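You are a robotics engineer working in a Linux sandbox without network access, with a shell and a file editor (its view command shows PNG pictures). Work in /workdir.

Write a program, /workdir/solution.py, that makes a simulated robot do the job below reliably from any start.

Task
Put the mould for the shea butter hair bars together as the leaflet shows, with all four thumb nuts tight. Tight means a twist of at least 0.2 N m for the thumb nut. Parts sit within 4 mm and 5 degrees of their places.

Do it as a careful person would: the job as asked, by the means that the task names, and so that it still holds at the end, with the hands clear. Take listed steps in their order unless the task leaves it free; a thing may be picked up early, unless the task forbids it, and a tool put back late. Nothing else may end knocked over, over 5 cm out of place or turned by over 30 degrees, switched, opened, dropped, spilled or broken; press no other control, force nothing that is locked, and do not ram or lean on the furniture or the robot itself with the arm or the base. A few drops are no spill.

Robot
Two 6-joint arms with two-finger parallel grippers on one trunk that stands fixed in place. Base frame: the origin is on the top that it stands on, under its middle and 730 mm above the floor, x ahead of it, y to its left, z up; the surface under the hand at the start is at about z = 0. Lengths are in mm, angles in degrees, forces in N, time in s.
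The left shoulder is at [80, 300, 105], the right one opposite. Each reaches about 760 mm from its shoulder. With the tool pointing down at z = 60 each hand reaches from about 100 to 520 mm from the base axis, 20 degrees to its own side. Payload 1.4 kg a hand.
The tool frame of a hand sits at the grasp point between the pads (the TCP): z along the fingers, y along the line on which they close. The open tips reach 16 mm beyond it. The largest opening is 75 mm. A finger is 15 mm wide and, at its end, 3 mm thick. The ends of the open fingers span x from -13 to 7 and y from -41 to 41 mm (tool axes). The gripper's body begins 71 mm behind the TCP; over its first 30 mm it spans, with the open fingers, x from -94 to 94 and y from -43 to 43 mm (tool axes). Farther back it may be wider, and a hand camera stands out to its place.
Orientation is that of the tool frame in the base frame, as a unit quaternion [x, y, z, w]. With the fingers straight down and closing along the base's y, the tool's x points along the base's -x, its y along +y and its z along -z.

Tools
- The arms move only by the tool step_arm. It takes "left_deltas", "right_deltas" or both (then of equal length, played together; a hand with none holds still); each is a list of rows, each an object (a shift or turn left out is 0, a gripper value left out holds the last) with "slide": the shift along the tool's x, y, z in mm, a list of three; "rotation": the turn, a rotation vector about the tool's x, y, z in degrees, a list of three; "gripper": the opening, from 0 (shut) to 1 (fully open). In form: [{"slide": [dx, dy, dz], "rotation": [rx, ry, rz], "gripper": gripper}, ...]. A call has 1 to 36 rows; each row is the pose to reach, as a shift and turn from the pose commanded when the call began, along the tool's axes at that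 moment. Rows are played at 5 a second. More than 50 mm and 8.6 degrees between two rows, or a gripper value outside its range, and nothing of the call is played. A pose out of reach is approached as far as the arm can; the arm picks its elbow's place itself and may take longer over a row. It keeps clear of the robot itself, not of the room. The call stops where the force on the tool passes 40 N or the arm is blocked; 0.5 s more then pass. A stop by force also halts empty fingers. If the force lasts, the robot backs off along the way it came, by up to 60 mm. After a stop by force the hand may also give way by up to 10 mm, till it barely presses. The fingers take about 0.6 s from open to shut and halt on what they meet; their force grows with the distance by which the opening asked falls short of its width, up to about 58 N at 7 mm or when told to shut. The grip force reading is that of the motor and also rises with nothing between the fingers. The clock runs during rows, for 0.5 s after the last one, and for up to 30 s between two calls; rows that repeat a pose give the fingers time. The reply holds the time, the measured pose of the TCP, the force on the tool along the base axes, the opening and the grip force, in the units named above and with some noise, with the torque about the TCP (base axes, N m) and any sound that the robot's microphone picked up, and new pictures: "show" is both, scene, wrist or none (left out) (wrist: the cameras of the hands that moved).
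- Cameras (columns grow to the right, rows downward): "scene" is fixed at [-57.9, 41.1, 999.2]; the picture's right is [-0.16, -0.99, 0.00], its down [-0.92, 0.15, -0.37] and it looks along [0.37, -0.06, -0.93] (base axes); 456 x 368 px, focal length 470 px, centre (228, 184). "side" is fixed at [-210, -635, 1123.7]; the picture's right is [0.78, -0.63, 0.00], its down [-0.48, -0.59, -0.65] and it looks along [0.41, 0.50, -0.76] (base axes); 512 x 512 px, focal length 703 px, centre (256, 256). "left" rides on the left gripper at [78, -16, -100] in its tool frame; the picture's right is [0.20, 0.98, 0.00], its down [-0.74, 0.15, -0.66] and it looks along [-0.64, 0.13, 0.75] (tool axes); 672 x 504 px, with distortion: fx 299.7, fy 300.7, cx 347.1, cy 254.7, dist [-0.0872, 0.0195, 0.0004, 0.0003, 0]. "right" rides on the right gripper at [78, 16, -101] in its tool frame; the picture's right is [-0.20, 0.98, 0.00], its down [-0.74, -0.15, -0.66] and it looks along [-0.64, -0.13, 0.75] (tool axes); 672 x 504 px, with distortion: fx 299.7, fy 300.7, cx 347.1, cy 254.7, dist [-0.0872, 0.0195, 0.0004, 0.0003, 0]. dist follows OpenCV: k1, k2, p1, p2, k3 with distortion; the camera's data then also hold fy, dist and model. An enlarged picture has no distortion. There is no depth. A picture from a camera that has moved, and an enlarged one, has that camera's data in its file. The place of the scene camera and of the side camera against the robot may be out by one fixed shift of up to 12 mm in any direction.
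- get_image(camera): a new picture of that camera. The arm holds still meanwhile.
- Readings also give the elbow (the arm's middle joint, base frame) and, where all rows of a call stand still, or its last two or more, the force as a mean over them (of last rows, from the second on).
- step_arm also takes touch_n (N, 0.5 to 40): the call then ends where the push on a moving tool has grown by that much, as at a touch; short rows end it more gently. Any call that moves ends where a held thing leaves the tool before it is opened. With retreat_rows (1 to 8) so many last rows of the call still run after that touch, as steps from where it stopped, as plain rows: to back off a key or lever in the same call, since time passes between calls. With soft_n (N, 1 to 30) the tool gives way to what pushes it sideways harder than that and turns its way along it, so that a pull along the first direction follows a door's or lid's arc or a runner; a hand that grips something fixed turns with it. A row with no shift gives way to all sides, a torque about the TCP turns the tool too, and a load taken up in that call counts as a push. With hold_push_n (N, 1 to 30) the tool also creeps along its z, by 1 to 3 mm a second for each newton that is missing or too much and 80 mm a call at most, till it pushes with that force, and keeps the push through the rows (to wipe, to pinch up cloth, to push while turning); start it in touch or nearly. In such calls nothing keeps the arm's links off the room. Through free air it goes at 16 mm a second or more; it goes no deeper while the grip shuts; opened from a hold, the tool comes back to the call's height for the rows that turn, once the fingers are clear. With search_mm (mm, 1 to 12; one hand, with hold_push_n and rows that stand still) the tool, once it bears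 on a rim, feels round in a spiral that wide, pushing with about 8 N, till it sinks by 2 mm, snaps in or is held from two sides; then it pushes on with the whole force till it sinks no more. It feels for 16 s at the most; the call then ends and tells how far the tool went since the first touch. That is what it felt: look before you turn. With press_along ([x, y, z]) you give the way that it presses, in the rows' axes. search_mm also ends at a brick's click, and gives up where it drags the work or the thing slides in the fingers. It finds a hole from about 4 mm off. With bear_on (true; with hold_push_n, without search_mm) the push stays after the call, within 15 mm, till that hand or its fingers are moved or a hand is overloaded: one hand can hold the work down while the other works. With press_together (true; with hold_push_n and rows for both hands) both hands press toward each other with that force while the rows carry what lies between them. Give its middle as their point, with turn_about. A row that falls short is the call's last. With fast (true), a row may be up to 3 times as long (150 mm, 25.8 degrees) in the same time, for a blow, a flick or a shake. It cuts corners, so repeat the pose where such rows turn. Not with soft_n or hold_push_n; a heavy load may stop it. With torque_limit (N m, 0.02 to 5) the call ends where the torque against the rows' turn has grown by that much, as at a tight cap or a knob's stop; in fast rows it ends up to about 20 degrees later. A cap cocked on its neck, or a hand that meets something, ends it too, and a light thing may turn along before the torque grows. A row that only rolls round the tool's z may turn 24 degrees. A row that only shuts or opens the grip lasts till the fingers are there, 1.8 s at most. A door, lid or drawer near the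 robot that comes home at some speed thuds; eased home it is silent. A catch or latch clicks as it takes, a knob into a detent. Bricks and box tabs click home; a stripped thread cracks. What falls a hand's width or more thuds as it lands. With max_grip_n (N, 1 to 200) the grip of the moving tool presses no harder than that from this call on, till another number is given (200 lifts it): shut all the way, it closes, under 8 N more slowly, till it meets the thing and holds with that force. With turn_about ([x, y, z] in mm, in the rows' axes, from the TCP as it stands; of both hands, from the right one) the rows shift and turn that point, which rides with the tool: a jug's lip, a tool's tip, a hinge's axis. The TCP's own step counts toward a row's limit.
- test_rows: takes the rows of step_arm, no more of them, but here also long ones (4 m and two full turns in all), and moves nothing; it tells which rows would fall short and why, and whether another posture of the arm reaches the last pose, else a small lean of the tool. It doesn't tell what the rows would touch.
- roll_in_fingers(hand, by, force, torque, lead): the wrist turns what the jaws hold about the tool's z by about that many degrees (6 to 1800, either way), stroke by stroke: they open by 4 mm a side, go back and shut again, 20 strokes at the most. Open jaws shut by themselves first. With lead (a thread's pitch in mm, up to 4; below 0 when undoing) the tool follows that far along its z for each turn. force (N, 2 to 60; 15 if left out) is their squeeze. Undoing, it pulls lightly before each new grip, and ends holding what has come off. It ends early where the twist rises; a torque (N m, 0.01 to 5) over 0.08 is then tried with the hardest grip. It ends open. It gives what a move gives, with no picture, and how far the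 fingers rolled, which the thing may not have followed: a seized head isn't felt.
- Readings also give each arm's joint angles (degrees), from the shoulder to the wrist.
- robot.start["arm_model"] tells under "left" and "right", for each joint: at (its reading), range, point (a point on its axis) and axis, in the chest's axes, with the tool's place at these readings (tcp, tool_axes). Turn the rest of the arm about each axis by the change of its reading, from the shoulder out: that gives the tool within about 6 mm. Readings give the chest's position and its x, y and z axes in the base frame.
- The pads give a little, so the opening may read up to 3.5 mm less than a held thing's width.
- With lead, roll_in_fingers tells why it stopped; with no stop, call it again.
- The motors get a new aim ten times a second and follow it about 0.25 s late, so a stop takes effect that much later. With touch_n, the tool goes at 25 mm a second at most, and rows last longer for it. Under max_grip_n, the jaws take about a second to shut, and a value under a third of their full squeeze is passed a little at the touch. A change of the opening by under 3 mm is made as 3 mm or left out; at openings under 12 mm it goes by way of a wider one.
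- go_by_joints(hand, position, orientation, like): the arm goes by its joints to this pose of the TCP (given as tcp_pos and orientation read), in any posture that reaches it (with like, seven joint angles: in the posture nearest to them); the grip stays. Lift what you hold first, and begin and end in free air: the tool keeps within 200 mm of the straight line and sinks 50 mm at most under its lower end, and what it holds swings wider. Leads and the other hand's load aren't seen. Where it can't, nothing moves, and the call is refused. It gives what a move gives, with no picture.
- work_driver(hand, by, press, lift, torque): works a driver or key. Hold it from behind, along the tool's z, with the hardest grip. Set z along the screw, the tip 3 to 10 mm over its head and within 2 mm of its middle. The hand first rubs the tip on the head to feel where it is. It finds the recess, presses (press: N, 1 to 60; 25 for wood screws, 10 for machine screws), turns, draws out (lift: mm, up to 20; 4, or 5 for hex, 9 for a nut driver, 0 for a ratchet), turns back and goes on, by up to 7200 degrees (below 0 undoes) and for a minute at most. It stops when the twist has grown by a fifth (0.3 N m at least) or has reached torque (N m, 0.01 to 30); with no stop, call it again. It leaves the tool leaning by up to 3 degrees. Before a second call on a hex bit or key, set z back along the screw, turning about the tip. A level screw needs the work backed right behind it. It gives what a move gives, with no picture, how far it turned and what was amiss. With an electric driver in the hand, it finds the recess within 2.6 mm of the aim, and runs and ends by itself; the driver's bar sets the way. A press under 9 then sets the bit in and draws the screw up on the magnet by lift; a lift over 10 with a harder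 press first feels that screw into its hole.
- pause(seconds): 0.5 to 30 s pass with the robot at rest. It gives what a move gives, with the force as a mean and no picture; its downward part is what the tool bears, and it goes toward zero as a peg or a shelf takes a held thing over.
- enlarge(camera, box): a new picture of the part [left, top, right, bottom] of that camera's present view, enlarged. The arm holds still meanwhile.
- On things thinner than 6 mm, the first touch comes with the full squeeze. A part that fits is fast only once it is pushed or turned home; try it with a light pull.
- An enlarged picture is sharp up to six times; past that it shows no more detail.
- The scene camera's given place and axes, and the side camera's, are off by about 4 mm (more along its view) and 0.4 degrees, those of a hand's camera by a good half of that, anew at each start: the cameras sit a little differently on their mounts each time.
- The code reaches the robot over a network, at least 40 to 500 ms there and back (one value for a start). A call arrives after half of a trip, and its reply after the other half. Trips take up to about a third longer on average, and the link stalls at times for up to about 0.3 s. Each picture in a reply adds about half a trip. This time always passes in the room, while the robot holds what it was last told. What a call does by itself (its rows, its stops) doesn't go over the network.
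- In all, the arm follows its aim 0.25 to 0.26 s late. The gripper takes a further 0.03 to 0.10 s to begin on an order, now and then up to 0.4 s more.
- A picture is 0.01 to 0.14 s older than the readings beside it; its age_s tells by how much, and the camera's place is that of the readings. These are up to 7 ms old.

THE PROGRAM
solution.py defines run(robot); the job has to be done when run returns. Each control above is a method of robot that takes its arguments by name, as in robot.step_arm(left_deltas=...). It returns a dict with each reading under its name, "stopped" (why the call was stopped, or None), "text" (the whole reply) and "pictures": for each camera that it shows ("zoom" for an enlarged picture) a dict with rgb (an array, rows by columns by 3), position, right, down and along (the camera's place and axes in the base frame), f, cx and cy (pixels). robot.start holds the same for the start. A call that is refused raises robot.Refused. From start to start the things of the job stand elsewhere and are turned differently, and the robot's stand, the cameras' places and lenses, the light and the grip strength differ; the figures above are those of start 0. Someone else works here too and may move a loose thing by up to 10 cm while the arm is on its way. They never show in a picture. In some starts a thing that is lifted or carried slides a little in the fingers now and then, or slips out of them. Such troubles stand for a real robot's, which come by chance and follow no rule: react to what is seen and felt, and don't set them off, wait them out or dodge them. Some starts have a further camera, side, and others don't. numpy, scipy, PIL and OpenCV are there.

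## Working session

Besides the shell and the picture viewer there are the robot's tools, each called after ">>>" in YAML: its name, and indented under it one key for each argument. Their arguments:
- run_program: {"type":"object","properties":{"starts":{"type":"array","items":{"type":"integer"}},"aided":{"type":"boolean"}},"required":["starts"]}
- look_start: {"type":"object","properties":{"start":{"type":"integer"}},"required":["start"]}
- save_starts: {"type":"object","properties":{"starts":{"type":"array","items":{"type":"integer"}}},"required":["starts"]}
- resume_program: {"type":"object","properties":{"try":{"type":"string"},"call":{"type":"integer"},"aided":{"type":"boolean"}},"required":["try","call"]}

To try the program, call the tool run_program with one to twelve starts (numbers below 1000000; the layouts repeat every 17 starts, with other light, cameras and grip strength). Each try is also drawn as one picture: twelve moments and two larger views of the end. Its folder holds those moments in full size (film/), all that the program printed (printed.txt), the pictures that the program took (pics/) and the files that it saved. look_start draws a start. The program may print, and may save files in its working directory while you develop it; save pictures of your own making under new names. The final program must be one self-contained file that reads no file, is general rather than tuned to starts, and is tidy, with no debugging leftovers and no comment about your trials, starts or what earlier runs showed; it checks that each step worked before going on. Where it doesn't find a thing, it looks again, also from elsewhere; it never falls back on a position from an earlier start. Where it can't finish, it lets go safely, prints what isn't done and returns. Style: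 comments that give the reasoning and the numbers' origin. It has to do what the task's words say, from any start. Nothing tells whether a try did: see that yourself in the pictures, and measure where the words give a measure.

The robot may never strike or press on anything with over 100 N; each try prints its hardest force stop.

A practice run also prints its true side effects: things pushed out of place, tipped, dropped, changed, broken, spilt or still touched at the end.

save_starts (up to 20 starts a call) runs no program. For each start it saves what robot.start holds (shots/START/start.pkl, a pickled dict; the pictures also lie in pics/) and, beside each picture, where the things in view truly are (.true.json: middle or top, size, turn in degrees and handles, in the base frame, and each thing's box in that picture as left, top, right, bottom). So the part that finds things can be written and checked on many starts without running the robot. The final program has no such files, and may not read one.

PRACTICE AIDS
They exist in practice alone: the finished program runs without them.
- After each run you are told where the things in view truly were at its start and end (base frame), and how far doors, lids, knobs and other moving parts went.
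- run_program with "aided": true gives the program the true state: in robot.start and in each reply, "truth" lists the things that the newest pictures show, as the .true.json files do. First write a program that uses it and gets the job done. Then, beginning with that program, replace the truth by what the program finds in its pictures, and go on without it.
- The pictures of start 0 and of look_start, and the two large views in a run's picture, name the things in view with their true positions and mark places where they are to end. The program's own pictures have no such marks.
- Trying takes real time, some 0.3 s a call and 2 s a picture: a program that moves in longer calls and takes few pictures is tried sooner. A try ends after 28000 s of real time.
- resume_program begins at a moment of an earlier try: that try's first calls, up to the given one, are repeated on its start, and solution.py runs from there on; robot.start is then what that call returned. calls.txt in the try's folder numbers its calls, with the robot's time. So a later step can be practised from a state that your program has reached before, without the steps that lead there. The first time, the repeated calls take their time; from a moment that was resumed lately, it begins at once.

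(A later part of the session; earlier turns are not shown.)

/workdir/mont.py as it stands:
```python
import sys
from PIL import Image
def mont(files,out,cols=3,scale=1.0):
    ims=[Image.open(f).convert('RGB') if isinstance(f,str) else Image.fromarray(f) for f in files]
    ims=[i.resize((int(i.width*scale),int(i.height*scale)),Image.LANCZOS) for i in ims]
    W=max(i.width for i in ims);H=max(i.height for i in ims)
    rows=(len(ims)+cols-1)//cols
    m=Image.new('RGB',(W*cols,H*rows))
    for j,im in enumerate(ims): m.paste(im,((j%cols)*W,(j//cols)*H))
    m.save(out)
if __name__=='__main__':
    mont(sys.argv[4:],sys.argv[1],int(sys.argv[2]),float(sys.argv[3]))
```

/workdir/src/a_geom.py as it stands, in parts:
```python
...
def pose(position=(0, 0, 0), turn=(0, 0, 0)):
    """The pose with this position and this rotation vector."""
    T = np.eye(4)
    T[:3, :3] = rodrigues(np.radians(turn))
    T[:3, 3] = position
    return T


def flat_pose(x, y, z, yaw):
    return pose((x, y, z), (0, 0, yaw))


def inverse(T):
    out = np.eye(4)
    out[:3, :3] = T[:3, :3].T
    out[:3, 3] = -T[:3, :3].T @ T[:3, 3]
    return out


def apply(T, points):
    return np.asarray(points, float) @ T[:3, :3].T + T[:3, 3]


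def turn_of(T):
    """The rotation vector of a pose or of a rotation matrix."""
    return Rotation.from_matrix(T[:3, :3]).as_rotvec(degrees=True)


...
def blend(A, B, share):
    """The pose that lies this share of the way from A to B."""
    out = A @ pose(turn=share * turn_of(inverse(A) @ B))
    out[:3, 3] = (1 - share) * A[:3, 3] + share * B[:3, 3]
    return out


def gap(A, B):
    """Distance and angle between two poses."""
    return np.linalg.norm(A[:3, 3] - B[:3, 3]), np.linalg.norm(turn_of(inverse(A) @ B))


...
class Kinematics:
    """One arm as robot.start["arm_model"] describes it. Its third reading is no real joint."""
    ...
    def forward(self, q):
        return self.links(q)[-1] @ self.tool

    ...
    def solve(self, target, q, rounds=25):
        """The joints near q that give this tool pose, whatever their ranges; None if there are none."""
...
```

>>> run_program:
  starts: [0,17,34]

```text
start 0: the program ran to its end; ended at 103 s after 47 calls; force stops 0; side effects: none; picture: runs/004_start0/film.png
truly, at the start (base frame, mm): long mould wall middle [338.0, 268.0, 23.0], turned 92.0 degrees; mould end wall middle [361.0, -300.0, 28.0], turned -114.0 degrees; clamp bar middle [133.0, -36.0, 7.0], turned 103.0 degrees; long mould wall middle [398.0, 288.0, 23.0], turned 88.0 degrees; mould end wall middle [394.0, -314.0, 28.0], turned -114.0 degrees; clamp bar middle [192.0, 126.0, 7.0], turned -89.0 degrees; long divider middle [427.0, -329.0, 27.0], turned -114.0 degrees; cross divider middle [262.0, -256.0, 35.0], turned -114.0 degrees; cross divider middle [295.0, -271.0, 35.0], turned -114.0 degrees; cross divider middle [328.0, -285.0, 35.0], turned -114.0 degrees; thumb nut middle [92.0, 75.0, 8.0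], turned -82.0 degrees; thumb nut middle [225.0, 357.0, 8.0], turned 3.0 degrees; thumb nut middle [450.0, 322.0, 8.0], turned -56.0 degrees; thumb nut middle [244.0, 305.0, 8.0], turned 145.0 degrees; slotted block middle [345.0, -293.0, 8.0], turned -24.0 degrees; small hair roller middle [385.0, -531.0, 31.0], turned -180.0 degrees
truly, at the end (base frame, mm): long mould wall middle [338.0, 268.0, 23.0], turned 92.0 degrees; mould end wall middle [361.0, -300.0, 28.0], turned -114.0 degrees; clamp bar middle [133.0, -36.0, 7.0], turned 103.0 degrees; long mould wall middle [398.0, 288.0, 23.0], turned 88.0 degrees; mould end wall middle [394.0, -314.0, 28.0], turned -114.0 degrees; clamp bar middle [192.0, 126.0, 7.0], turned -89.0 degrees; long divider middle [427.0, -329.0, 27.0], turned -114.0 degrees; cross divider middle [262.0, -256.0, 35.0], turned -114.0 degrees; cross divider middle [295.0, -271.0, 35.0], turned -114.0 degrees; cross divider middle [328.0, -285.0, 35.0], turned -114.0 degrees; thumb nut middle [92.0, 75.0, 8.0], turned -82.0 degrees; thumb nut middle [225.0, 357.0, 8.0], turned 3.0 degrees; thumb nut middle [450.0, 322.0, 8.0], turned -56.0 degrees; thumb nut middle [244.0, 305.0, 8.0], turned 145.0 degrees; slotted block middle [345.0, -293.0, 8.0], turned -24.0 degrees; mould base middle [301.0, -20.0, 40.0], turned -90.0 degrees
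goto 1.6 [-0.54 -1.75  0.74  0.16  1.13  2.56] [298.7, 54.6, 113.5]
alt10 mean [ 0.04 -0.06  0.08 -0.16 -0.18 -0.04] std [0.04 0.19 0.37 0.2  0.19 0.3 ]
alt20 mean [ 0.12 -0.18  0.05  0.    0.14  0.05] std [0.08 0.29 0.23 0.28 0.2  0.3 ]
per4 mean [ 0.03 -0.18  0.18  0.01  0.13  0.01] std [0.04 0.14 0.15 0.08 0.14 0.15]

start 17: the program ran to its end; ended at 102 s after 47 calls; force stops 0; side effects: none; picture: runs/004_start17/film.png
truly, at the start (base frame, mm): long mould wall middle [338.0, 268.0, 23.0], turned 92.0 degrees; mould end wall middle [361.0, -300.0, 28.0], turned -114.0 degrees; clamp bar middle [133.0, -36.0, 7.0], turned 103.0 degrees; long mould wall middle [398.0, 288.0, 23.0], turned 88.0 degrees; mould end wall middle [394.0, -314.0, 28.0], turned -114.0 degrees; clamp bar middle [192.0, 126.0, 7.0], turned -89.0 degrees; long divider middle [427.0, -329.0, 27.0], turned -114.0 degrees; cross divider middle [262.0, -256.0, 35.0], turned -114.0 degrees; cross divider middle [295.0, -271.0, 35.0], turned -114.0 degrees; cross divider middle [328.0, -285.0, 35.0], turned -114.0 degrees; thumb nut middle [92.0, 75.0, 8.0], turned -82.0 degrees; thumb nut middle [225.0, 357.0, 8.0], turned 3.0 degrees; thumb nut middle [450.0, 322.0, 8.0], turned -56.0 degrees; thumb nut middle [244.0, 305.0, 8.0], turned 145.0 degrees; slotted block middle [345.0, -293.0, 8.0], turned -24.0 degrees; small hair roller middle [385.0, -531.0, 31.0], turned -180.0 degrees
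truly, at the end (base frame, mm): long mould wall middle [338.0, 268.0, 23.0], turned 92.0 degrees; mould end wall middle [361.0, -300.0, 28.0], turned -114.0 degrees; clamp bar middle [133.0, -36.0, 7.0], turned 103.0 degrees; long mould wall middle [398.0, 288.0, 23.0], turned 88.0 degrees; mould end wall middle [394.0, -314.0, 28.0], turned -114.0 degrees; clamp bar middle [192.0, 126.0, 7.0], turned -89.0 degrees; long divider middle [427.0, -329.0, 27.0], turned -114.0 degrees; cross divider middle [262.0, -256.0, 35.0], turned -114.0 degrees; cross divider middle [295.0, -271.0, 35.0], turned -114.0 degrees; cross divider middle [328.0, -285.0, 35.0], turned -114.0 degrees; thumb nut middle [92.0, 75.0, 8.0], turned -82.0 degrees; thumb nut middle [225.0, 357.0, 8.0], turned 3.0 degrees; thumb nut middle [450.0, 322.0, 8.0], turned -56.0 degrees; thumb nut middle [244.0, 305.0, 8.0], turned 145.0 degrees; slotted block middle [345.0, -293.0, 8.0], turned -24.0 degrees; mould base middle [301.0, -20.0, 40.0], turned -90.0 degrees
goto 1.4 [-0.48 -1.78  0.86  0.15  1.22  2.73] [299.1, 54.5, 113.8]
alt10 mean [ 0.04 -0.01  0.09 -0.08 -0.22 -0.01] std [0.09 0.23 0.29 0.27 0.2  0.25]
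alt20 mean [ 0.02 -0.17 -0.01  0.2   0.09  0.07] std [0.09 0.34 0.21 0.24 0.18 0.24]
per4 mean [-0.03 -0.13  0.08  0.06  0.13 -0.04] std [0.06 0.18 0.24 0.09 0.18 0.14]

start 34: the program ran to its end; ended at 107 s after 47 calls; force stops 0; side effects: none; picture: runs/004_start34/film.png
truly, at the start (base frame, mm): long mould wall middle [338.0, 268.0, 23.0], turned 92.0 degrees; mould end wall middle [361.0, -300.0, 28.0], turned -114.0 degrees; clamp bar middle [133.0, -36.0, 7.0], turned 103.0 degrees; long mould wall middle [398.0, 288.0, 23.0], turned 88.0 degrees; mould end wall middle [394.0, -314.0, 28.0], turned -114.0 degrees; clamp bar middle [192.0, 126.0, 7.0], turned -89.0 degrees; long divider middle [427.0, -329.0, 27.0], turned -114.0 degrees; cross divider middle [262.0, -256.0, 35.0], turned -114.0 degrees; cross divider middle [295.0, -271.0, 35.0], turned -114.0 degrees; cross divider middle [328.0, -285.0, 35.0], turned -114.0 degrees; thumb nut middle [92.0, 75.0, 8.0], turned -82.0 degrees; thumb nut middle [225.0, 357.0, 8.0], turned 3.0 degrees; thumb nut middle [450.0, 322.0, 8.0], turned -56.0 degrees; thumb nut middle [244.0, 305.0, 8.0], turned 145.0 degrees; slotted block middle [345.0, -293.0, 8.0], turned -24.0 degrees; small hair roller middle [385.0, -531.0, 31.0], turned -180.0 degrees
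truly, at the end (base frame, mm): long mould wall middle [338.0, 268.0, 23.0], turned 92.0 degrees; mould end wall middle [361.0, -300.0, 28.0], turned -114.0 degrees; clamp bar middle [133.0, -36.0, 7.0], turned 103.0 degrees; long mould wall middle [398.0, 288.0, 23.0], turned 88.0 degrees; mould end wall middle [394.0, -314.0, 28.0], turned -114.0 degrees; clamp bar middle [192.0, 126.0, 7.0], turned -89.0 degrees; long divider middle [427.0, -329.0, 27.0], turned -114.0 degrees; cross divider middle [262.0, -256.0, 35.0], turned -114.0 degrees; cross divider middle [295.0, -271.0, 35.0], turned -114.0 degrees; cross divider middle [328.0, -285.0, 35.0], turned -114.0 degrees; thumb nut middle [92.0, 75.0, 8.0], turned -82.0 degrees; thumb nut middle [225.0, 357.0, 8.0], turned 3.0 degrees; thumb nut middle [450.0, 322.0, 8.0], turned -56.0 degrees; thumb nut middle [244.0, 305.0, 8.0], turned 145.0 degrees; slotted block middle [345.0, -293.0, 8.0], turned -24.0 degrees; mould base middle [301.0, -20.0, 40.0], turned -90.0 degrees
goto 1.4 [-0.28 -1.91  1.01  0.1   1.38  2.59] [300.0, 54.6, 113.8]
alt10 mean [ 0.    0.06 -0.05  0.   -0.21 -0.04] std [0.07 0.2  0.32 0.22 0.17 0.24]
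alt20 mean [ 0.05 -0.07  0.02  0.3   0.07  0.03] std [0.05 0.33 0.26 0.21 0.23 0.27]
per4 mean [ 0.03 -0.02 -0.09  0.16  0.07  0.03] std [0.09 0.14 0.3  0.07 0.18 0.13]
```

```bash
cd /workdir; ls -lt --full-time runs/*/log.pkl runs/*/solution.py | head; cat > an2.py <<'E'
import pickle,sys,glob
import numpy as np
np.set_printoptions(precision=2,suppress=True,linewidth=200)
for f in sorted(glob.glob('runs/00[4-6]*/log.pkl'))[:2]:
    L=pickle.load(open(f,'rb'))
    q0=L[0]['qc']
    print(f)
    for l in L:
        if l['tag']=='cycle': print('%.1f'%(l['qc']-q0)[0],(l['qc']-l['q'])*[1,1,-1,1,1,1])
E
python3 an2.py
```

```text
-rw-r--r-- 1 agent agent  92980 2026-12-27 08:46:46.869250173 +0000 runs/004_start34/log.pkl
-rw-r--r-- 1 agent agent  92866 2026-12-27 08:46:40.202390670 +0000 runs/004_start0/log.pkl
-rw-r--r-- 1 agent agent  92931 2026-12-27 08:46:33.857615139 +0000 runs/004_start17/log.pkl
-rw-r--r-- 1 agent agent   6647 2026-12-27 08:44:31.943420887 +0000 runs/004_start34/solution.py
-rw-r--r-- 1 agent agent   6647 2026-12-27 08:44:31.814853405 +0000 runs/004_start17/solution.py
-rw-r--r-- 1 agent agent   6647 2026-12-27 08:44:30.154025185 +0000 runs/004_start0/solution.py
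-rw-r--r-- 1 agent agent 237730 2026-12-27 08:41:34.767661245 +0000 runs/003_start0/log.pkl
-rw-r--r-- 1 agent agent   1819 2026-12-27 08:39:20.303759096 +0000 runs/003_start0/solution.py
-rw-r--r-- 1 agent agent    920 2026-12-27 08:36:59.307407083 +0000 runs/002_start0/solution.py
runs/004_start0/log.pkl
0.3 [-0.21 -1.34 -0.37  0.54  1.21  0.82]
0.6 [ 0.09 -1.22 -0.28  0.58  1.41  1.01]
0.9 [ 0.16 -0.91  0.02  0.82  1.31  0.96]
1.2 [ 0.39 -0.54  0.39  1.15  1.29  1.08]
1.5 [ 0.53 -0.3   0.6   1.2   1.17  0.99]
1.8 [0.53 0.01 0.95 1.4  1.31 0.75]
2.1 [0.5  0.23 1.04 1.41 1.28 0.83]
1.8 [ 0.21 -0.09  0.71  1.11  0.98  0.54]
1.5 [-0.01 -0.25  0.59  1.01  0.69  0.32]
1.2 [-0.21 -0.47  0.44  0.78  0.39  0.01]
0.9 [-0.42 -0.75  0.17  0.57  0.17 -0.2 ]
0.6 [-0.59 -1.01 -0.12  0.31 -0.04 -0.48]
0.3 [-0.43 -1.38 -0.52 -0.01 -0.35 -0.67]
0.0 [-0.59 -1.61 -0.7  -0.26 -0.65 -0.83]
-0.3 [-0.6  -1.68 -0.76 -0.55 -0.96 -1.07]
-0.6 [-0.52 -1.7  -0.72 -0.87 -1.19 -0.99]
-0.9 [-0.7  -2.   -0.94 -1.09 -1.49 -1.05]
-1.2 [-0.61 -1.95 -0.99 -1.28 -1.38 -0.84]
-1.5 [-0.42 -1.88 -0.77 -1.23 -1.26 -0.99]
-1.8 [-0.48 -1.88 -0.84 -1.05 -1.26 -0.82]
-2.1 [-0.67 -1.74 -0.65 -0.92 -1.44 -0.9 ]
-1.8 [-0.34 -1.43 -0.34 -0.54 -1.05 -0.57]
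-1.5 [-0.1  -1.12 -0.02 -0.24 -0.75 -0.22]
-1.2 [ 0.11 -0.94  0.09 -0.1  -0.38  0.11]
-0.9 [ 0.27 -0.71  0.27  0.08 -0.17  0.39]
-0.6 [ 0.54 -0.32  0.67  0.48  0.06  0.65]
-0.3 [0.62 0.02 1.   0.78 0.36 0.97]
0.0 [0.42 0.21 1.1  0.92 0.57 0.65]
runs/004_start17/log.pkl
0.3 [-0.2  -1.39 -0.35  0.52  1.29  0.95]
0.6 [ 0.1  -1.24 -0.27  0.54  1.33  1.03]
0.9 [ 0.26 -0.84  0.15  0.96  1.4   0.83]
1.2 [ 0.4  -0.65  0.28  0.74  1.34  0.86]
1.5 [ 0.69 -0.37  0.6   0.86  1.38  0.92]
1.8 [0.63 0.03 0.92 0.93 1.36 0.97]
2.1 [0.55 0.26 0.81 0.82 1.42 0.89]
1.8 [0.24 0.04 0.58 0.6  1.05 0.46]
1.5 [-0.03 -0.22  0.34  0.47  0.76  0.19]
1.2 [-0.07 -0.68 -0.2   0.02  0.53 -0.08]
0.9 [-0.32 -0.92 -0.42 -0.18  0.31 -0.33]
0.6 [-0.4  -1.2  -0.68 -0.47  0.01 -0.64]
0.3 [-0.42 -1.35 -0.43 -0.61 -0.24 -0.54]
0.0 [-0.63 -1.63 -0.7  -0.9  -0.54 -0.75]
-0.3 [-0.63 -1.91 -0.91 -1.21 -0.77 -0.98]
-0.6 [-0.62 -2.1  -1.01 -1.26 -1.07 -0.85]
-0.9 [-0.5  -1.96 -0.99 -1.19 -1.34 -0.96]
-1.2 [-0.54 -1.74 -0.64 -0.98 -1.36 -1.  ]
-1.5 [-0.81 -1.82 -0.8  -1.03 -1.63 -1.15]
-1.8 [-0.68 -1.97 -0.89 -1.16 -1.44 -0.8 ]
-2.1 [-0.65 -1.85 -0.72 -1.03 -1.46 -1.11]
-1.8 [-0.25 -1.61 -0.5  -0.8  -0.83 -0.36]
-1.5 [ 0.   -1.28 -0.16 -0.49 -0.53 -0.11]
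-1.2 [ 0.13 -0.98  0.12 -0.28 -0.32  0.24]
-0.9 [ 0.37 -0.65  0.46  0.03 -0.02  0.49]
-0.6 [ 0.35 -0.48  0.58  0.21  0.19  0.69]
-0.3 [ 0.61 -0.16  0.89  0.5   0.49  0.84]
0.0 [0.51 0.1  0.9  0.65 0.72 0.97]
```

```bash
cd /workdir; cat > exp_base.py <<'E'
import pickle, time
np.set_printoptions(precision=2,suppress=True,linewidth=200)
LOG=[]
def P(r,h):
    T=np.eye(4);T[:3,:3]=Rotation.from_quat(r[h+'_orientation']).as_matrix();T[:3,3]=r[h+'_tcp_pos'];return T
def down(x,y,z,yaw=0,pitch=0,roll=0):
    return flat_pose(x,y,z,yaw)@pose(turn=(0,180,0))@pose(turn=(0,pitch,0))@pose(turn=(roll,0,0))
class A:
    def __init__(s,robot,h):
        s.robot=robot;s.h=h;s.K=Kinematics(robot.start['arm_model'][h],np.array([0,0,105.]))
        s.r=robot.start; s.C=P(s.r,h); s.qc=s.K.zero.copy(); s.q=s.qc.copy(); s.n=0
    def rec(s,tag,r):
        s.r=r
        s.q=s.K.solve(P(r,s.h),np.array(r[s.h+'_joint angles'])[s.K.REAL])
        LOG.append(dict(tag=tag,h=s.h,r={k:v for k,v in r.items() if k!='pictures'},q=s.q,qc=s.qc.copy()))
        if r['stopped'] or 'short' in r['text']: print(tag,r['stopped'],[l for l in r['text'].split('\n') if 'short' in l])
    def rows(s,qs,g=None):
        rows=[]
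        for q in qs:
            D=inverse(s.C)@s.K.forward(q)
            rows.append({'slide':D[:3,3].tolist(),'rotation':turn_of(D).tolist()})
            if g is not None: rows[-1]['gripper']=g/75
        s.C=s.K.forward(qs[-1]);s.qc=np.array(qs[-1])
        return rows
    def play(s,tag,qs,g=None,**kw):
        for i in range(0,len(qs),36):
            r=s.robot.step_arm(**{s.h+'_deltas':s.rows(qs[i:i+36],g)},**kw); s.rec(tag,r)
        return r
    def line(s,T,g=None,step=25,hold=1,tag='line',**kw):
        d,a=gap(s.C,T); n=int(max(d/step,a/8,0))+1
        qs=[];q=s.qc
        for i in range(n):
            q=s.K.solve(blend(s.C,T,(i+1)/n),q); qs.append(q)
        return s.play(tag,qs+[q]*hold,g,**kw)
    def joints(s,q,g=None,tag='joints'):
        n=int(np.abs(q-s.qc).max()/3.5)+1
        return s.play(tag,[s.qc+(q-s.qc)*(i+1)/n for i in range(n)]+[q],g)
    def goto(s,T):
        r=s.robot.go_by_joints(hand=s.h,position=T[:3,3].tolist(),orientation=Rotation.from_matrix(T[:3,:3]).as_quat().tolist())
        s.C=T;s.qc=s.K.solve(T,np.array(r[s.h+'_joint angles'])[s.K.REAL]); s.rec('goto',r)
    def grip(s,g,n=5,**kw): return s.play('grip',[s.qc]*n,g,**kw)
def pic(robot,tag,cam,box=None):
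    r=robot.get_image(camera=cam) if box is None else robot.enlarge(camera=cam,box=list(box))
    p=dict(r['pictures'][cam if box is None else 'zoom'])
    LOG.append(dict(tag=tag,cam=cam,box=box,pic=p,truth=r.get('truth')))
    return p
def save(): pickle.dump(LOG,open('log.pkl','wb'))
E
cat > exp2.py <<'E'
def run(robot):
    L,R=A(robot,'left'),A(robot,'right')
    L.goto(down(320,20,125,-60)); R.goto(down(330,-290,120,-24))
    l0,r0=L.qc.copy(),R.qc.copy()
    amp=np.array([0.6,1.3,-0.8,1,1,0.8])
    ss=list(np.arange(0.5,2.3,0.5))+list(np.arange(1.9,-2.05,-0.1))+list(np.arange(-1.9,2.05,0.1))
    for i,s in enumerate(ss):
        r=robot.step_arm(left_deltas=L.rows([l0+s*amp]),right_deltas=R.rows([r0+s*amp]))
        L.rec('cycle',r);R.rec('cycle',r)
        if i%3==0: pic(robot,'cycle','left')
    for yaw in (-90,0,60):
        L.line(down(310,0,130,yaw)); pic(robot,'plate','left')
    L.line(down(320,200,130,0))
    for y in (-24,-100,60):
        R.line(down(330,-290,120,y)); pic(robot,'block','right'); pic(robot,'block','right',(150,0,550,300))
    save()
E
cat src/a_geom.py exp_base.py exp2.py > solution.py
```

```text
(no output)
```

>>> run_program:
  starts: [0]

```text
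start 0: the program ran to its end; ended at 126 s after 130 calls; force stops 0; side effects: none; picture: runs/005_start0/film.png
truly, at the start (base frame, mm): long mould wall middle [338.0, 268.0, 23.0], turned 92.0 degrees; mould end wall middle [361.0, -300.0, 28.0], turned -114.0 degrees; clamp bar middle [133.0, -36.0, 7.0], turned 103.0 degrees; long mould wall middle [398.0, 288.0, 23.0], turned 88.0 degrees; mould end wall middle [394.0, -314.0, 28.0], turned -114.0 degrees; clamp bar middle [192.0, 126.0, 7.0], turned -89.0 degrees; long divider middle [427.0, -329.0, 27.0], turned -114.0 degrees; cross divider middle [262.0, -256.0, 35.0], turned -114.0 degrees; cross divider middle [295.0, -271.0, 35.0], turned -114.0 degrees; cross divider middle [328.0, -285.0, 35.0], turned -114.0 degrees; thumb nut middle [92.0, 75.0, 8.0], turned -82.0 degrees; thumb nut middle [225.0, 357.0, 8.0], turned 3.0 degrees; thumb nut middle [450.0, 322.0, 8.0], turned -56.0 degrees; thumb nut middle [244.0, 305.0, 8.0], turned 145.0 degrees; slotted block middle [345.0, -293.0, 8.0], turned -24.0 degrees; small hair roller middle [385.0, -531.0, 31.0], turned -180.0 degrees
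truly, at the end (base frame, mm): long mould wall middle [338.0, 268.0, 23.0], turned 92.0 degrees; mould end wall middle [361.0, -300.0, 28.0], turned -114.0 degrees; clamp bar middle [133.0, -36.0, 7.0], turned 103.0 degrees; long mould wall middle [398.0, 288.0, 23.0], turned 88.0 degrees; mould end wall middle [394.0, -314.0, 28.0], turned -114.0 degrees; clamp bar middle [192.0, 126.0, 7.0], turned -89.0 degrees; long divider middle [427.0, -329.0, 27.0], turned -114.0 degrees; cross divider middle [262.0, -256.0, 35.0], turned -114.0 degrees; cross divider middle [295.0, -271.0, 35.0], turned -114.0 degrees; cross divider middle [328.0, -285.0, 35.0], turned -114.0 degrees; thumb nut middle [92.0, 75.0, 8.0], turned -82.0 degrees; thumb nut middle [225.0, 357.0, 8.0], turned 3.0 degrees; thumb nut middle [450.0, 322.0, 8.0], turned -56.0 degrees; thumb nut middle [244.0, 305.0, 8.0], turned 145.0 degrees; slotted block middle [345.0, -293.0, 8.0], turned -24.0 degrees; mould base middle [301.0, -20.0, 40.0], turned -90.0 degrees
```

```bash
cd /workdir; cat > plot.py <<'E'
import numpy as np, cv2
def plots(series,out,cols=3,W=420,H=300):
    rows=(len(series)+cols-1)//cols
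    img=np.full((rows*H,cols*W,3),255,np.uint8)
    for k,(title,curves) in enumerate(series):
        ox,oy=(k%cols)*W,(k//cols)*H
        X=np.concatenate([np.asarray(c[0],float) for c in curves]);Y=np.concatenate([np.asarray(c[1],float) for c in curves])
        x0,x1,y0,y1=X.min(),X.max(),Y.min(),Y.max()
        for c,col in zip(curves,[(0,0,0),(0,0,255),(255,0,0),(0,150,0),(200,0,200),(0,150,200)]*5):
            p=np.c_[ox+15+(np.asarray(c[0])-x0)/(x1-x0+1e-9)*(W-30),oy+H-15-(np.asarray(c[1])-y0)/(y1-y0+1e-9)*(H-45)].astype(np.int32)
            if len(c)<3: cv2.polylines(img,[p],False,col,1,cv2.LINE_AA)
            for q in p: cv2.circle(img,tuple(map(int,q)),2,col,-1)
        cv2.putText(img,f'{title} x[{x0:.2f},{x1:.2f}] y[{y0:.2f},{y1:.2f}]',(ox+5,oy+18),0,0.45,(0,0,0),1,cv2.LINE_AA)
        cv2.rectangle(img,(ox,oy),(ox+W-1,oy+H-1),(180,180,180))
    cv2.imwrite(out,img)
E
cat > an2.py <<'E'
import pickle,sys,glob
import numpy as np
from plot import plots
L=pickle.load(open(glob.glob('runs/005*/log.pkl')[0],'rb'))
S=[]
for j in range(6):
    cs=[]
    for h in('left','right'):
        l=[x for x in L if x['tag']=='cycle' and x.get('h')==h]
        qc=np.array([x['qc'][j] for x in l]);q=np.array([x['q'][j] for x in l])
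        cs.append((qc-qc[4:].mean(),q-qc[4:].mean()))
    S.append((f'J{j+1}',cs))
plots(S,'v/a.png',W=450,H=380)
E
python3 an2.py
```

```text
(no output)
```

View /workdir/v/a.png

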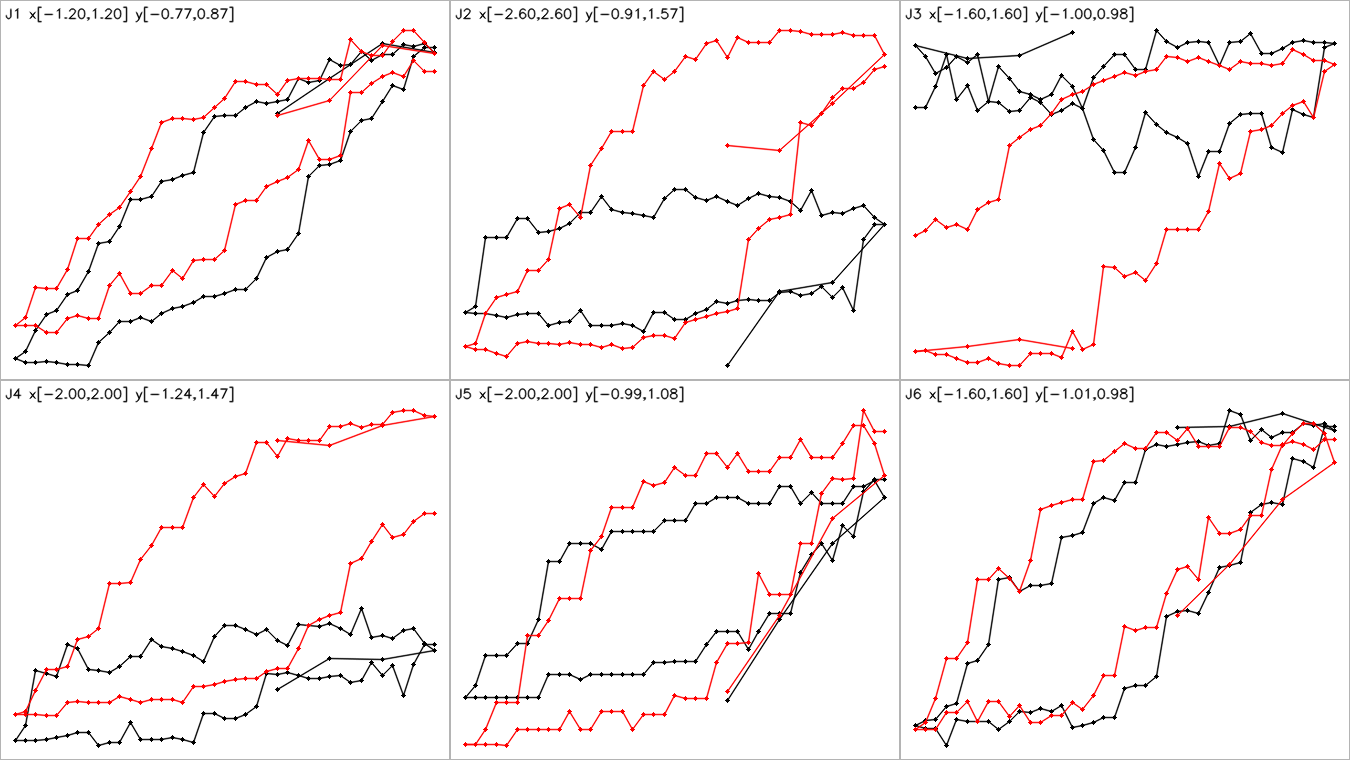

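```bash
cd /workdir; cat > an2.py <<'E'
import pickle,sys,glob
import numpy as np
np.set_printoptions(precision=2,suppress=True,linewidth=200)
from mont import mont
L=pickle.load(open(glob.glob('runs/005*/log.pkl')[0],'rb'))
for h in('left','right'):
    l=[x for x in L if x['tag']=='cycle' and x.get('h')==h]
    for x in l[3::6]: print(h[0],x['qc'],np.array(x['r'][h+'_joint angles'])[[0,1,3,4,5,6]]-x['qc'],x['r'][h+'_contact_force'])
ims=[x['pic']['rgb'] for x in L if 'pic' in x]
mont(ims[-10:-6]+ims[-6:-4],'v/a.png',3,0.75)
E
python3 an2.py
```

```text
l [49.64 39.23 54.48 89.28 92.   -9.96] [-0.44 -2.43  2.42 -2.38 -1.5  -0.74] [-3.2, 5.3, -1.2]
l [ 49.28  38.45  54.96  88.68  91.4  -10.44] [-0.08 -1.55  1.84 -1.68 -0.8  -0.26] [-3.3, 4.0, -3.0]
l [ 48.92  37.67  55.44  88.08  90.8  -10.92] [ 0.18 -0.77  1.26 -1.18 -0.3   0.22] [-1.5, 1.6, -1.0]
l [ 48.56  36.89  55.92  87.48  90.2  -11.4 ] [ 0.34  0.11  0.38 -0.48  0.3   0.6 ] [-4.6, 4.6, -3.8]
l [ 48.2   36.11  56.4   86.88  89.6  -11.88] [ 0.4   0.79 -0.1   0.02  0.7   0.58] [-1.1, -0.5, -0.9]
l [ 47.84  35.33  56.88  86.28  89.   -12.36] [ 0.46  1.47 -0.48  0.42  1.2   0.76] [5.4, -6.6, 2.6]
l [ 47.48  34.55  57.36  85.68  88.4  -12.84] [ 0.42  2.15 -0.86  1.02  1.2   0.54] [5.7, -6.4, 2.1]
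l [ 47.36  34.29  57.52  85.48  88.2  -13.  ] [ 0.34  1.71 -0.42  0.52  1.1   0.6 ] [5.2, -6.8, 2.9]
l [ 47.72  35.07  57.04  86.08  88.8  -12.52] [-0.02  1.03 -0.14  0.02  0.6   0.12] [-0.2, 0.3, -1.0]
l [ 48.08  35.85  56.56  86.68  89.4  -12.04] [-0.18  0.25  0.24 -0.48  0.1  -0.36] [-2.1, 2.5, -1.6]
l [ 48.44  36.63  56.08  87.28  90.   -11.56] [-0.44 -0.53  0.72 -0.88 -0.4  -0.74] [-3.8, 5.3, -2.7]
l [ 48.8   37.41  55.6   87.88  90.6  -11.08] [-0.6  -1.21  1.   -1.18 -0.9  -0.72] [-4.9, 5.8, -3.1]
l [ 49.16  38.19  55.12  88.48  91.2  -10.6 ] [-0.36 -1.99  1.48 -1.88 -1.1  -0.5 ] [-1.7, 2.7, -0.6]
l [ 49.52  38.97  54.64  89.08  91.8  -10.12] [-0.32 -2.27  1.96 -2.28 -1.1  -0.78] [-3.7, 4.8, -2.7]
r [-0.26 10.91 95.2  76.89 92.   24.14] [-0.44 -1.31  0.8  -0.59 -1.3  -0.84] [-2.9, 0.1, -1.1]
r [-0.62 10.13 95.68 76.29 91.4  23.66] [-0.08 -0.33  0.22 -0.09 -0.5  -0.26] [-1.0, 0.0, 0.4]
r [-0.98  9.35 96.16 75.69 90.8  23.18] [ 0.18  0.45 -0.26  0.41 -0.    0.22] [1.4, 0.2, 1.8]
r [-1.34  8.57 96.64 75.09 90.2  22.7 ] [ 0.54  1.13 -0.24  0.81  0.5   0.7 ] [5.5, -0.6, 1.6]
r [-1.7   7.79 97.12 74.49 89.6  22.22] [ 0.7   1.41 -0.62  1.01  0.9   0.78] [5.1, 1.4, 1.6]
r [-2.06  7.01 97.6  73.89 89.   21.74] [ 0.56  1.49 -0.6   1.01  0.9   0.76] [4.6, 0.8, 2.2]
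r [-2.42  6.23 98.08 73.29 88.4  21.26] [ 0.62  1.67 -0.78  1.01  0.9   0.84] [5.5, 1.8, 1.8]
r [-2.54  5.97 98.24 73.09 88.2  21.1 ] [ 0.54  1.53 -0.64  0.81  0.8   0.6 ] [5.1, 1.0, 2.4]
r [-2.18  6.75 97.76 73.69 88.8  21.58] [ 0.18  0.75 -0.16  0.21  0.3   0.12] [3.9, -0.3, 1.6]
r [-1.82  7.53 97.28 74.29 89.4  22.06] [-0.08 -0.03  0.32 -0.29 -0.3  -0.36] [-0.4, -0.1, -0.5]
r [-1.46  8.31 96.8  74.89 90.   22.54] [-0.24 -0.71  0.8  -0.79 -0.7  -0.34] [-2.1, -0.7, -2.0]
r [-1.1   9.09 96.32 75.49 90.6  23.02] [-0.2  -1.39  1.08 -1.29 -0.9  -0.42] [-2.9, -1.4, -1.8]
r [-0.74  9.87 95.84 76.09 91.2  23.5 ] [-0.16 -0.67  0.96 -0.99 -1.   -0.6 ] [-5.6, 0.0, -2.9]
r [-0.38 10.65 95.36 76.69 91.8  23.98] [-0.32 -1.05  1.24 -1.19 -0.8  -0.68] [-5.2, -1.3, -2.8]
```

View /workdir/v/a.png

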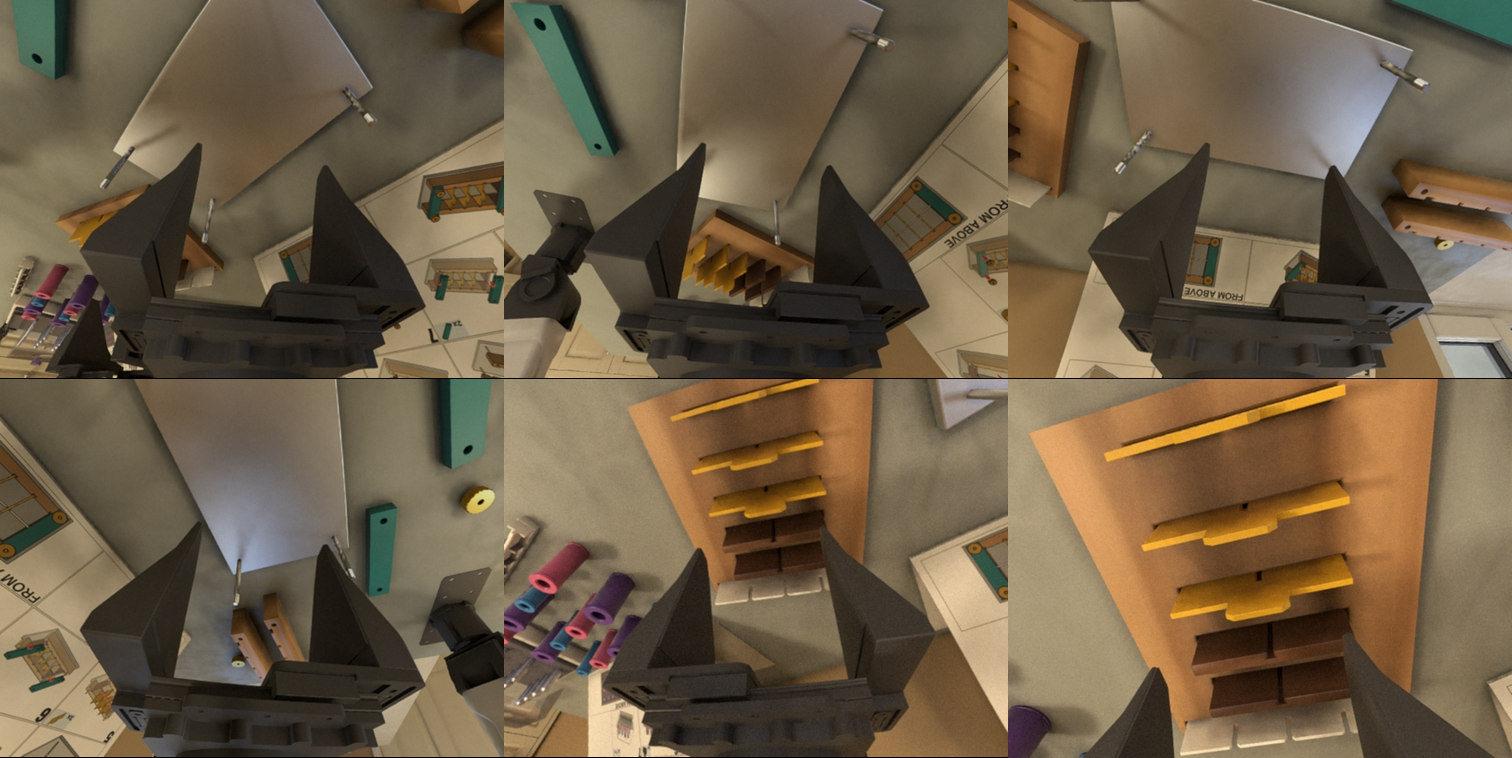

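```bash
cd /workdir; cat >> exp_base.py <<'E'
def proj(p,X):
    d=np.asarray(X,float)-p['position']; x,y,z=d@p['right'],d@p['down'],d@p['along']
    return np.array([p['cx']+p['f']*x/z,p['cy']+p['f']*y/z]),z
def zoom_on(robot,tag,cam,p,X,half):
    u,z=proj(p,X); H,W=p['rgb'].shape[:2]; r=half*p['f']/z
    b=[max(0,u[0]-r*W/H),max(0,u[1]-r),min(W,u[0]+r*W/H),min(H,u[1]+r)]
    return pic(robot,tag,cam,[int(x) for x in b])
E
cat > exp3.py <<'E'
def run(robot):
    L,R=A(robot,'left'),A(robot,'right')
    def present(H,O,tag,half,rolls,sgn):
        # H holds the part out toward O, whose camera looks at it
        for roll,pitch in rolls:
            T=down(330,sgn*70,270,-sgn*70,pitch)@pose(turn=(0,0,roll))
            q=H.K.solve(T,np.array([45,20,60,20,90,0.]))
            H.joints(q)
            p=pic(robot,tag,O.h); zoom_on(robot,tag,O.h,p,apply(T,(0,0,15)),half)
    def fetch(H,O,sgn,tag,x,y,z,yaw,g,half,hover,rolls):
        H.line(down(x,y,125,yaw),g=g); pic(robot,tag+' above',H.h)
        H.line(down(x,y,z+30,yaw),step=10); pic(robot,tag+' near',H.h)
        H.line(down(x,y,z,yaw),step=8,hold=2); pic(robot,tag+' at',H.h)
        r=H.grip(0); print(tag,r[H.h+'_width'],r[H.h+'_finger_force'],r[H.h+'_tcp_pos'])
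        pic(robot,tag+' gripped',H.h)
        H.line(down(x,y,130,yaw),step=10); q=H.qc.copy()
        H.line(hover); pic(robot,tag+' hover',H.h); pic(robot,tag+' hover',H.h,(150,0,550,300)); pic(robot,tag+' hover','scene',(150,120,320,260))
        q1=H.qc.copy()
        present(H,O,tag+' shown',half,rolls,sgn)
        H.joints(q1); H.line(H.K.forward(q)); 
        if sgn>0:
            H.line(down(x,y,z+1,yaw),step=8); H.grip(g); H.line(down(x,y,125,yaw))
    R.line(down(330,-290,130,0)); 
    R.joints(R.K.solve(down(300,-200,180,70,-35),R.qc))
    fetch(L,R,1,'wall',338,268,42,-88,45,120,down(246,-20,125,-90),[(0,-90),(90,-90),(0,-30)])
    fetch(L,R,1,'clamp',192,126,20,-89,55,80,down(301,80,110,0),[(0,-90),(90,-40)])
    fetch(L,R,1,'nut',244,305,20,0,55,35,down(246,80,105,0),[(0,-90),(90,-30),(0,-20)])
    L.line(down(330,290,130,0)); L.joints(L.K.solve(down(300,200,180,-70,-35),L.qc))
    R.joints(R.K.solve(down(295,-271,130,66),R.qc))
    fetch(R,L,-1,'cross',295,-271,68,66,22,60,down(301,-20,110,0),[(90,-20),(0,-90)])
    R.line(down(295,-271,68,66),step=5); R.grip(22); R.line(down(295,-271,125,66))
    fetch(R,L,-1,'end',361,-300,50,66,26,60,down(301,-104,110,0),[(90,-20),(-90,-20),(0,-90)])
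    R.line(down(361,-300,52,66),step=5); R.grip(26); R.line(down(361,-300,125,66))
    fetch(R,L,-1,'long',427,-329,50,66,22,90,down(301,-20,120,90),[(90,-20),(0,-90)])
    save()
E
cat src/a_geom.py exp_base.py exp3.py > solution.py; cat > chk.py <<'E'
exec(open('src/a_geom.py').read()); exec(open('exp_base.py').read())
s=pickle.load(open('shots/0/start.pkl','rb'))
KL,KR=[Kinematics(s['arm_model'][h],np.array([0,0,105.])) for h in('left','right')]
print(KR.solve(down(300,-200,180,70,-35),KR.zero),KL.solve(down(300,200,180,-70,-35),KL.zero))
for K,sgn in((KL,1),(KR,-1)):
  for roll,pitch in [(0,-90),(90,-90),(0,-30),(90,-40),(90,-20),(-90,-20)]:
    T=down(330,sgn*70,270,-sgn*70,pitch)@pose(turn=(0,0,roll)); print(T[:3,2],K.solve(T,np.array([45,20,60,20,90,0.])))
for T in [down(338,268,125,-88),down(246,-20,125,-90),down(301,80,110,0),down(192,126,125,-89)]: print(KL.solve(T,KL.zero))
for T in [down(295,-271,130,66),down(427,-329,130,66),down(301,-20,120,90),down(301,-20,110,0)]: print(KR.solve(T,KR.zero))
E
python3 chk.py
```

```text
[ 11.39 -15.   107.1   67.86  60.69 -53.32] [ 11.38 -14.99 107.11  67.84  60.69 -53.32]
[ 0.34 -0.94  0.  ] [ 19.09 -26.85 136.65 -19.81  39.09  -0.  ]
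[ 0.34 -0.94  0.  ] [ 27.34 -33.8  150.01 -26.21  47.35 -90.  ]
[ 0.17 -0.47 -0.87] [ 36.39  11.77  58.51  84.04  73.94 -29.92]
[ 0.22 -0.6  -0.77] [  36.97  -12.21   93.89   63.19   69.5  -116.47]
[ 0.12 -0.32 -0.94] [  42.48    5.22   67.86   89.02   80.91 -116.08]
[ 0.12 -0.32 -0.94] [28.95 19.06 50.18 95.42 77.02 50.71]
[0.34 0.94 0.  ] [ 19.08 -26.86 136.64 -19.78  39.08   0.  ]
[0.34 0.94 0.  ] [ 12.97 -15.01 139.65 -34.65  32.97  90.  ]
[ 0.17  0.47 -0.87] [ 36.4   11.78  58.48  84.06  73.94 -29.92]
[ 0.22  0.6  -0.77] [22.61  1.44 80.73 68.22 61.77 50.22]
[ 0.12  0.32 -0.94] [28.95 19.09 50.09 95.46 77.02 50.7 ]
[ 0.12  0.32 -0.94] [  42.48    5.2    67.87   89.03   80.91 -116.09]
[ 15.2    3.79 100.7   75.51  90.   -72.8 ]
[ 62.93  31.79  63.82  84.4   90.   -27.07]
[37.66 19.42 85.19 75.38 90.   37.66]
[ 58.65  -3.69 108.18  75.51  90.   -30.35]
[ 15.31  -2.19 105.61  76.58  90.   -50.69]
[  1.67  25.64  71.91  82.44  90.01 -64.33]
[ 53.37  30.25  67.31  82.43  90.   -36.64]
[44.49 28.94 71.58 79.47 90.   44.49]
```

```bash
cd /workdir; sed -i 's/,-20)\]/,-35)]/g; s/(90,-20)/(90,-38)/g; s/(-90,-20)/(-90,-38)/g; s/(0,-30)/(0,-35)/; s/(90,-30)/(90,-38)/' exp3.py; sed -i 's/    R.line(down(330,-290,130,0)); /    R.goto(down(330,-290,130,0)); L.goto(down(340,280,130,0))/' exp3.py; grep -n "fetch(" exp3.py; cat src/a_geom.py exp_base.py exp3.py > solution.py
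```

```text
10:    def fetch(H,O,sgn,tag,x,y,z,yaw,g,half,hover,rolls):
25:    fetch(L,R,1,'wall',338,268,42,-88,45,120,down(246,-20,125,-90),[(0,-90),(90,-90),(0,-35)])
26:    fetch(L,R,1,'clamp',192,126,20,-89,55,80,down(301,80,110,0),[(0,-90),(90,-40)])
27:    fetch(L,R,1,'nut',244,305,20,0,55,35,down(246,80,105,0),[(0,-90),(90,-38),(0,-35)])
30:    fetch(R,L,-1,'cross',295,-271,68,66,22,60,down(301,-20,110,0),[(90,-38),(0,-90)])
32:    fetch(R,L,-1,'end',361,-300,50,66,26,60,down(301,-104,110,0),[(90,-38),(-90,-38),(0,-90)])
34:    fetch(R,L,-1,'long',427,-329,50,66,22,90,down(301,-20,120,90),[(90,-38),(0,-90)])
```

>>> run_program:
  starts: [0]
  aided: true

```text
start 0: the program ran to its end; ended at 328 s after 158 calls; force stops 0; side effects: none; picture: runs/006_start0/film.png
truly, at the start (base frame, mm): long mould wall middle [338.0, 268.0, 23.0], turned 92.0 degrees; mould end wall middle [361.0, -300.0, 28.0], turned -114.0 degrees; clamp bar middle [133.0, -36.0, 7.0], turned 103.0 degrees; long mould wall middle [398.0, 288.0, 23.0], turned 88.0 degrees; mould end wall middle [394.0, -314.0, 28.0], turned -114.0 degrees; clamp bar middle [192.0, 126.0, 7.0], turned -89.0 degrees; long divider middle [427.0, -329.0, 27.0], turned -114.0 degrees; cross divider middle [262.0, -256.0, 35.0], turned -114.0 degrees; cross divider middle [295.0, -271.0, 35.0], turned -114.0 degrees; cross divider middle [328.0, -285.0, 35.0], turned -114.0 degrees; thumb nut middle [92.0, 75.0, 8.0], turned -82.0 degrees; thumb nut middle [225.0, 357.0, 8.0], turned 3.0 degrees; thumb nut middle [450.0, 322.0, 8.0], turned -56.0 degrees; thumb nut middle [244.0, 305.0, 8.0], turned 145.0 degrees; slotted block middle [345.0, -293.0, 8.0], turned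 -24.0 degrees; small hair roller middle [385.0, -531.0, 31.0], turned -180.0 degrees
truly, at the end (base frame, mm): long mould wall middle [338.0, 288.0, 23.0], turned 96.0 degrees; mould end wall middle [389.0, -346.0, 28.0], turned -115.0 degrees; clamp bar middle [133.0, -36.0, 7.0], turned 103.0 degrees; long mould wall middle [398.0, 288.0, 23.0], turned 88.0 degrees; mould end wall middle [422.0, -362.0, 28.0], turned -115.0 degrees; clamp bar middle [181.0, 114.0, 7.0], turned -90.0 degrees; long divider middle [456.0, -378.0, 27.0], turned -115.0 degrees; cross divider middle [294.0, -301.0, 35.0], turned -115.0 degrees; cross divider middle [295.0, -262.0, 29.0], turned -122.0 degrees; cross divider middle [359.0, -332.0, 35.0], turned -115.0 degrees; thumb nut middle [92.0, 75.0, 8.0], turned -82.0 degrees; thumb nut middle [225.0, 357.0, 8.0], turned 3.0 degrees; thumb nut middle [450.0, 322.0, 8.0], turned -56.0 degrees; thumb nut middle [259.0, -2.0, 22.0], turned 170.0 degrees; slotted block middle [372.0, -340.0, 8.0], turned -25.0 degrees; small hair roller middle [385.0, -531.0, 31.0], turned -180.0 degrees
wall 19.2 57.4 [337.9, 266.1, 48.1]
line None ['left hand out of reach, approached as far as the arm can: row 13 (row 13: the arm would meet the other arm; short by 20.0 mm and 0.0 degrees)']
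clamp 27.0 58.1 [196.0, 145.3, 28.5]
nut 25.5 57.9 [241.1, 314.7, 21.4]
joints stopped in row 7 (left hand): the held thing left the tool; the commanded pose is now the measured one []
line None ['left hand out of reach, approached as far as the arm can: row 8 (row 8: joint 4 at its end (1 is at the shoulder); short by 12.0 mm and 0.0 degrees)']
line None ['left hand out of reach, approached as far as the arm can: row 1 (row 1: joint 4 at its end (1 is at the shoulder); short by 10.0 mm and 0.0 degrees)']
joints None ['left hand out of reach, approached as far as the arm can: row 7 (row 7: joint 4 at its end (1 is at the shoulder); short by 7.0 mm and 5.0 degrees)']
cross 1.9 58.1 [293.4, -272.6, 73.4]
end 0.0 44.3 [358.7, -300.7, 63.7]
long 0.0 44.4 [426.0, -329.8, 64.6]
```

```bash
cd /workdir; cat > show.py <<'E'
import pickle,sys,glob
from mont import mont
import cv2,numpy as np
L=pickle.load(open(glob.glob(f'runs/{sys.argv[1]}*/log.pkl')[0],'rb'))
P=[x for x in L if 'pic' in x]
if len(sys.argv)==2:
    print([(i,x['tag'],x['cam'][0]+('z' if x['box'] else '')) for i,x in enumerate(P)])
else:
    ims=[]
    for i in sys.argv[5:]:
        im=P[int(i)]['pic']['rgb'].copy(); cv2.putText(im,i+' '+P[int(i)]['tag'],(5,20),0,0.6,(255,255,255),1); ims.append(im)
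    mont(ims,sys.argv[2],int(sys.argv[3]),float(sys.argv[4]))
E
python3 show.py 006; python3 show.py 006 v/a.png 3 0.75 0 1 3 4 5 6 8 10 12
```

```text
[(0, 'wall above', 'l'), (1, 'wall near', 'l'), (2, 'wall at', 'l'), (3, 'wall gripped', 'l'), (4, 'wall hover', 'l'), (5, 'wall hover', 'lz'), (6, 'wall hover', 'sz'), (7, 'wall shown', 'r'), (8, 'wall shown', 'rz'), (9, 'wall shown', 'r'), (10, 'wall shown', 'rz'), (11, 'wall shown', 'r'), (12, 'wall shown', 'rz'), (13, 'clamp above', 'l'), (14, 'clamp near', 'l'), (15, 'clamp at', 'l'), (16, 'clamp gripped', 'l'), (17, 'clamp hover', 'l'), (18, 'clamp hover', 'lz'), (19, 'clamp hover', 'sz'), (20, 'clamp shown', 'r'), (21, 'clamp shown', 'rz'), (22, 'clamp shown', 'r'), (23, 'clamp shown', 'rz'), (24, 'nut above', 'l'), (25, 'nut near', 'l'), (26, 'nut at', 'l'), (27, 'nut gripped', 'l'), (28, 'nut hover', 'l'), (29, 'nut hover', 'lz'), (30, 'nut hover', 'sz'), (31, 'nut shown', 'r'), (32, 'nut shown', 'rz'), (33, 'nut shown', 'r'), (34, 'nut shown', 'rz'), (35, 'nut shown', 'r'), (36, 'nut shown', 'rz'), (37, 'cross above', 'r'), (38, 'cross near', 'r'), (39, 'cross at', 'r'), (40, 'cross gripped', 'r'), (41, 'cross hover', 'r'), (42, 'cross hover', 'rz'), (43, 'cross hover', 'sz'), (44, 'cross shown', 'l'), (45, 'cross shown', 'lz'), (46, 'cross shown', 'l'), (47, 'cross shown', 'lz'), (48, 'end above', 'r'), (49, 'end near', 'r'), (50, 'end at', 'r'), (51, 'end gripped', 'r'), (52, 'end hover', 'r'), (53, 'end hover', 'rz'), (54, 'end hover', 'sz'), (55, 'end shown', 'l'), (56, 'end shown', 'lz'), (57, 'end shown', 'l'), (58, 'end shown', 'lz'), (59, 'end shown', 'l'), (60, 'end shown', 'lz'), (61, 'long above', 'r'), (62, 'long near', 'r'), (63, 'long at', 'r'), (64, 'long gripped', 'r'), (65, 'long hover', 'r'),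 (66, 'long hover', 'rz'), (67, 'long hover', 'sz'), (68, 'long shown', 'l'), (69, 'long shown', 'lz'), (70, 'long shown', 'l'), (71, 'long shown', 'lz')]
```

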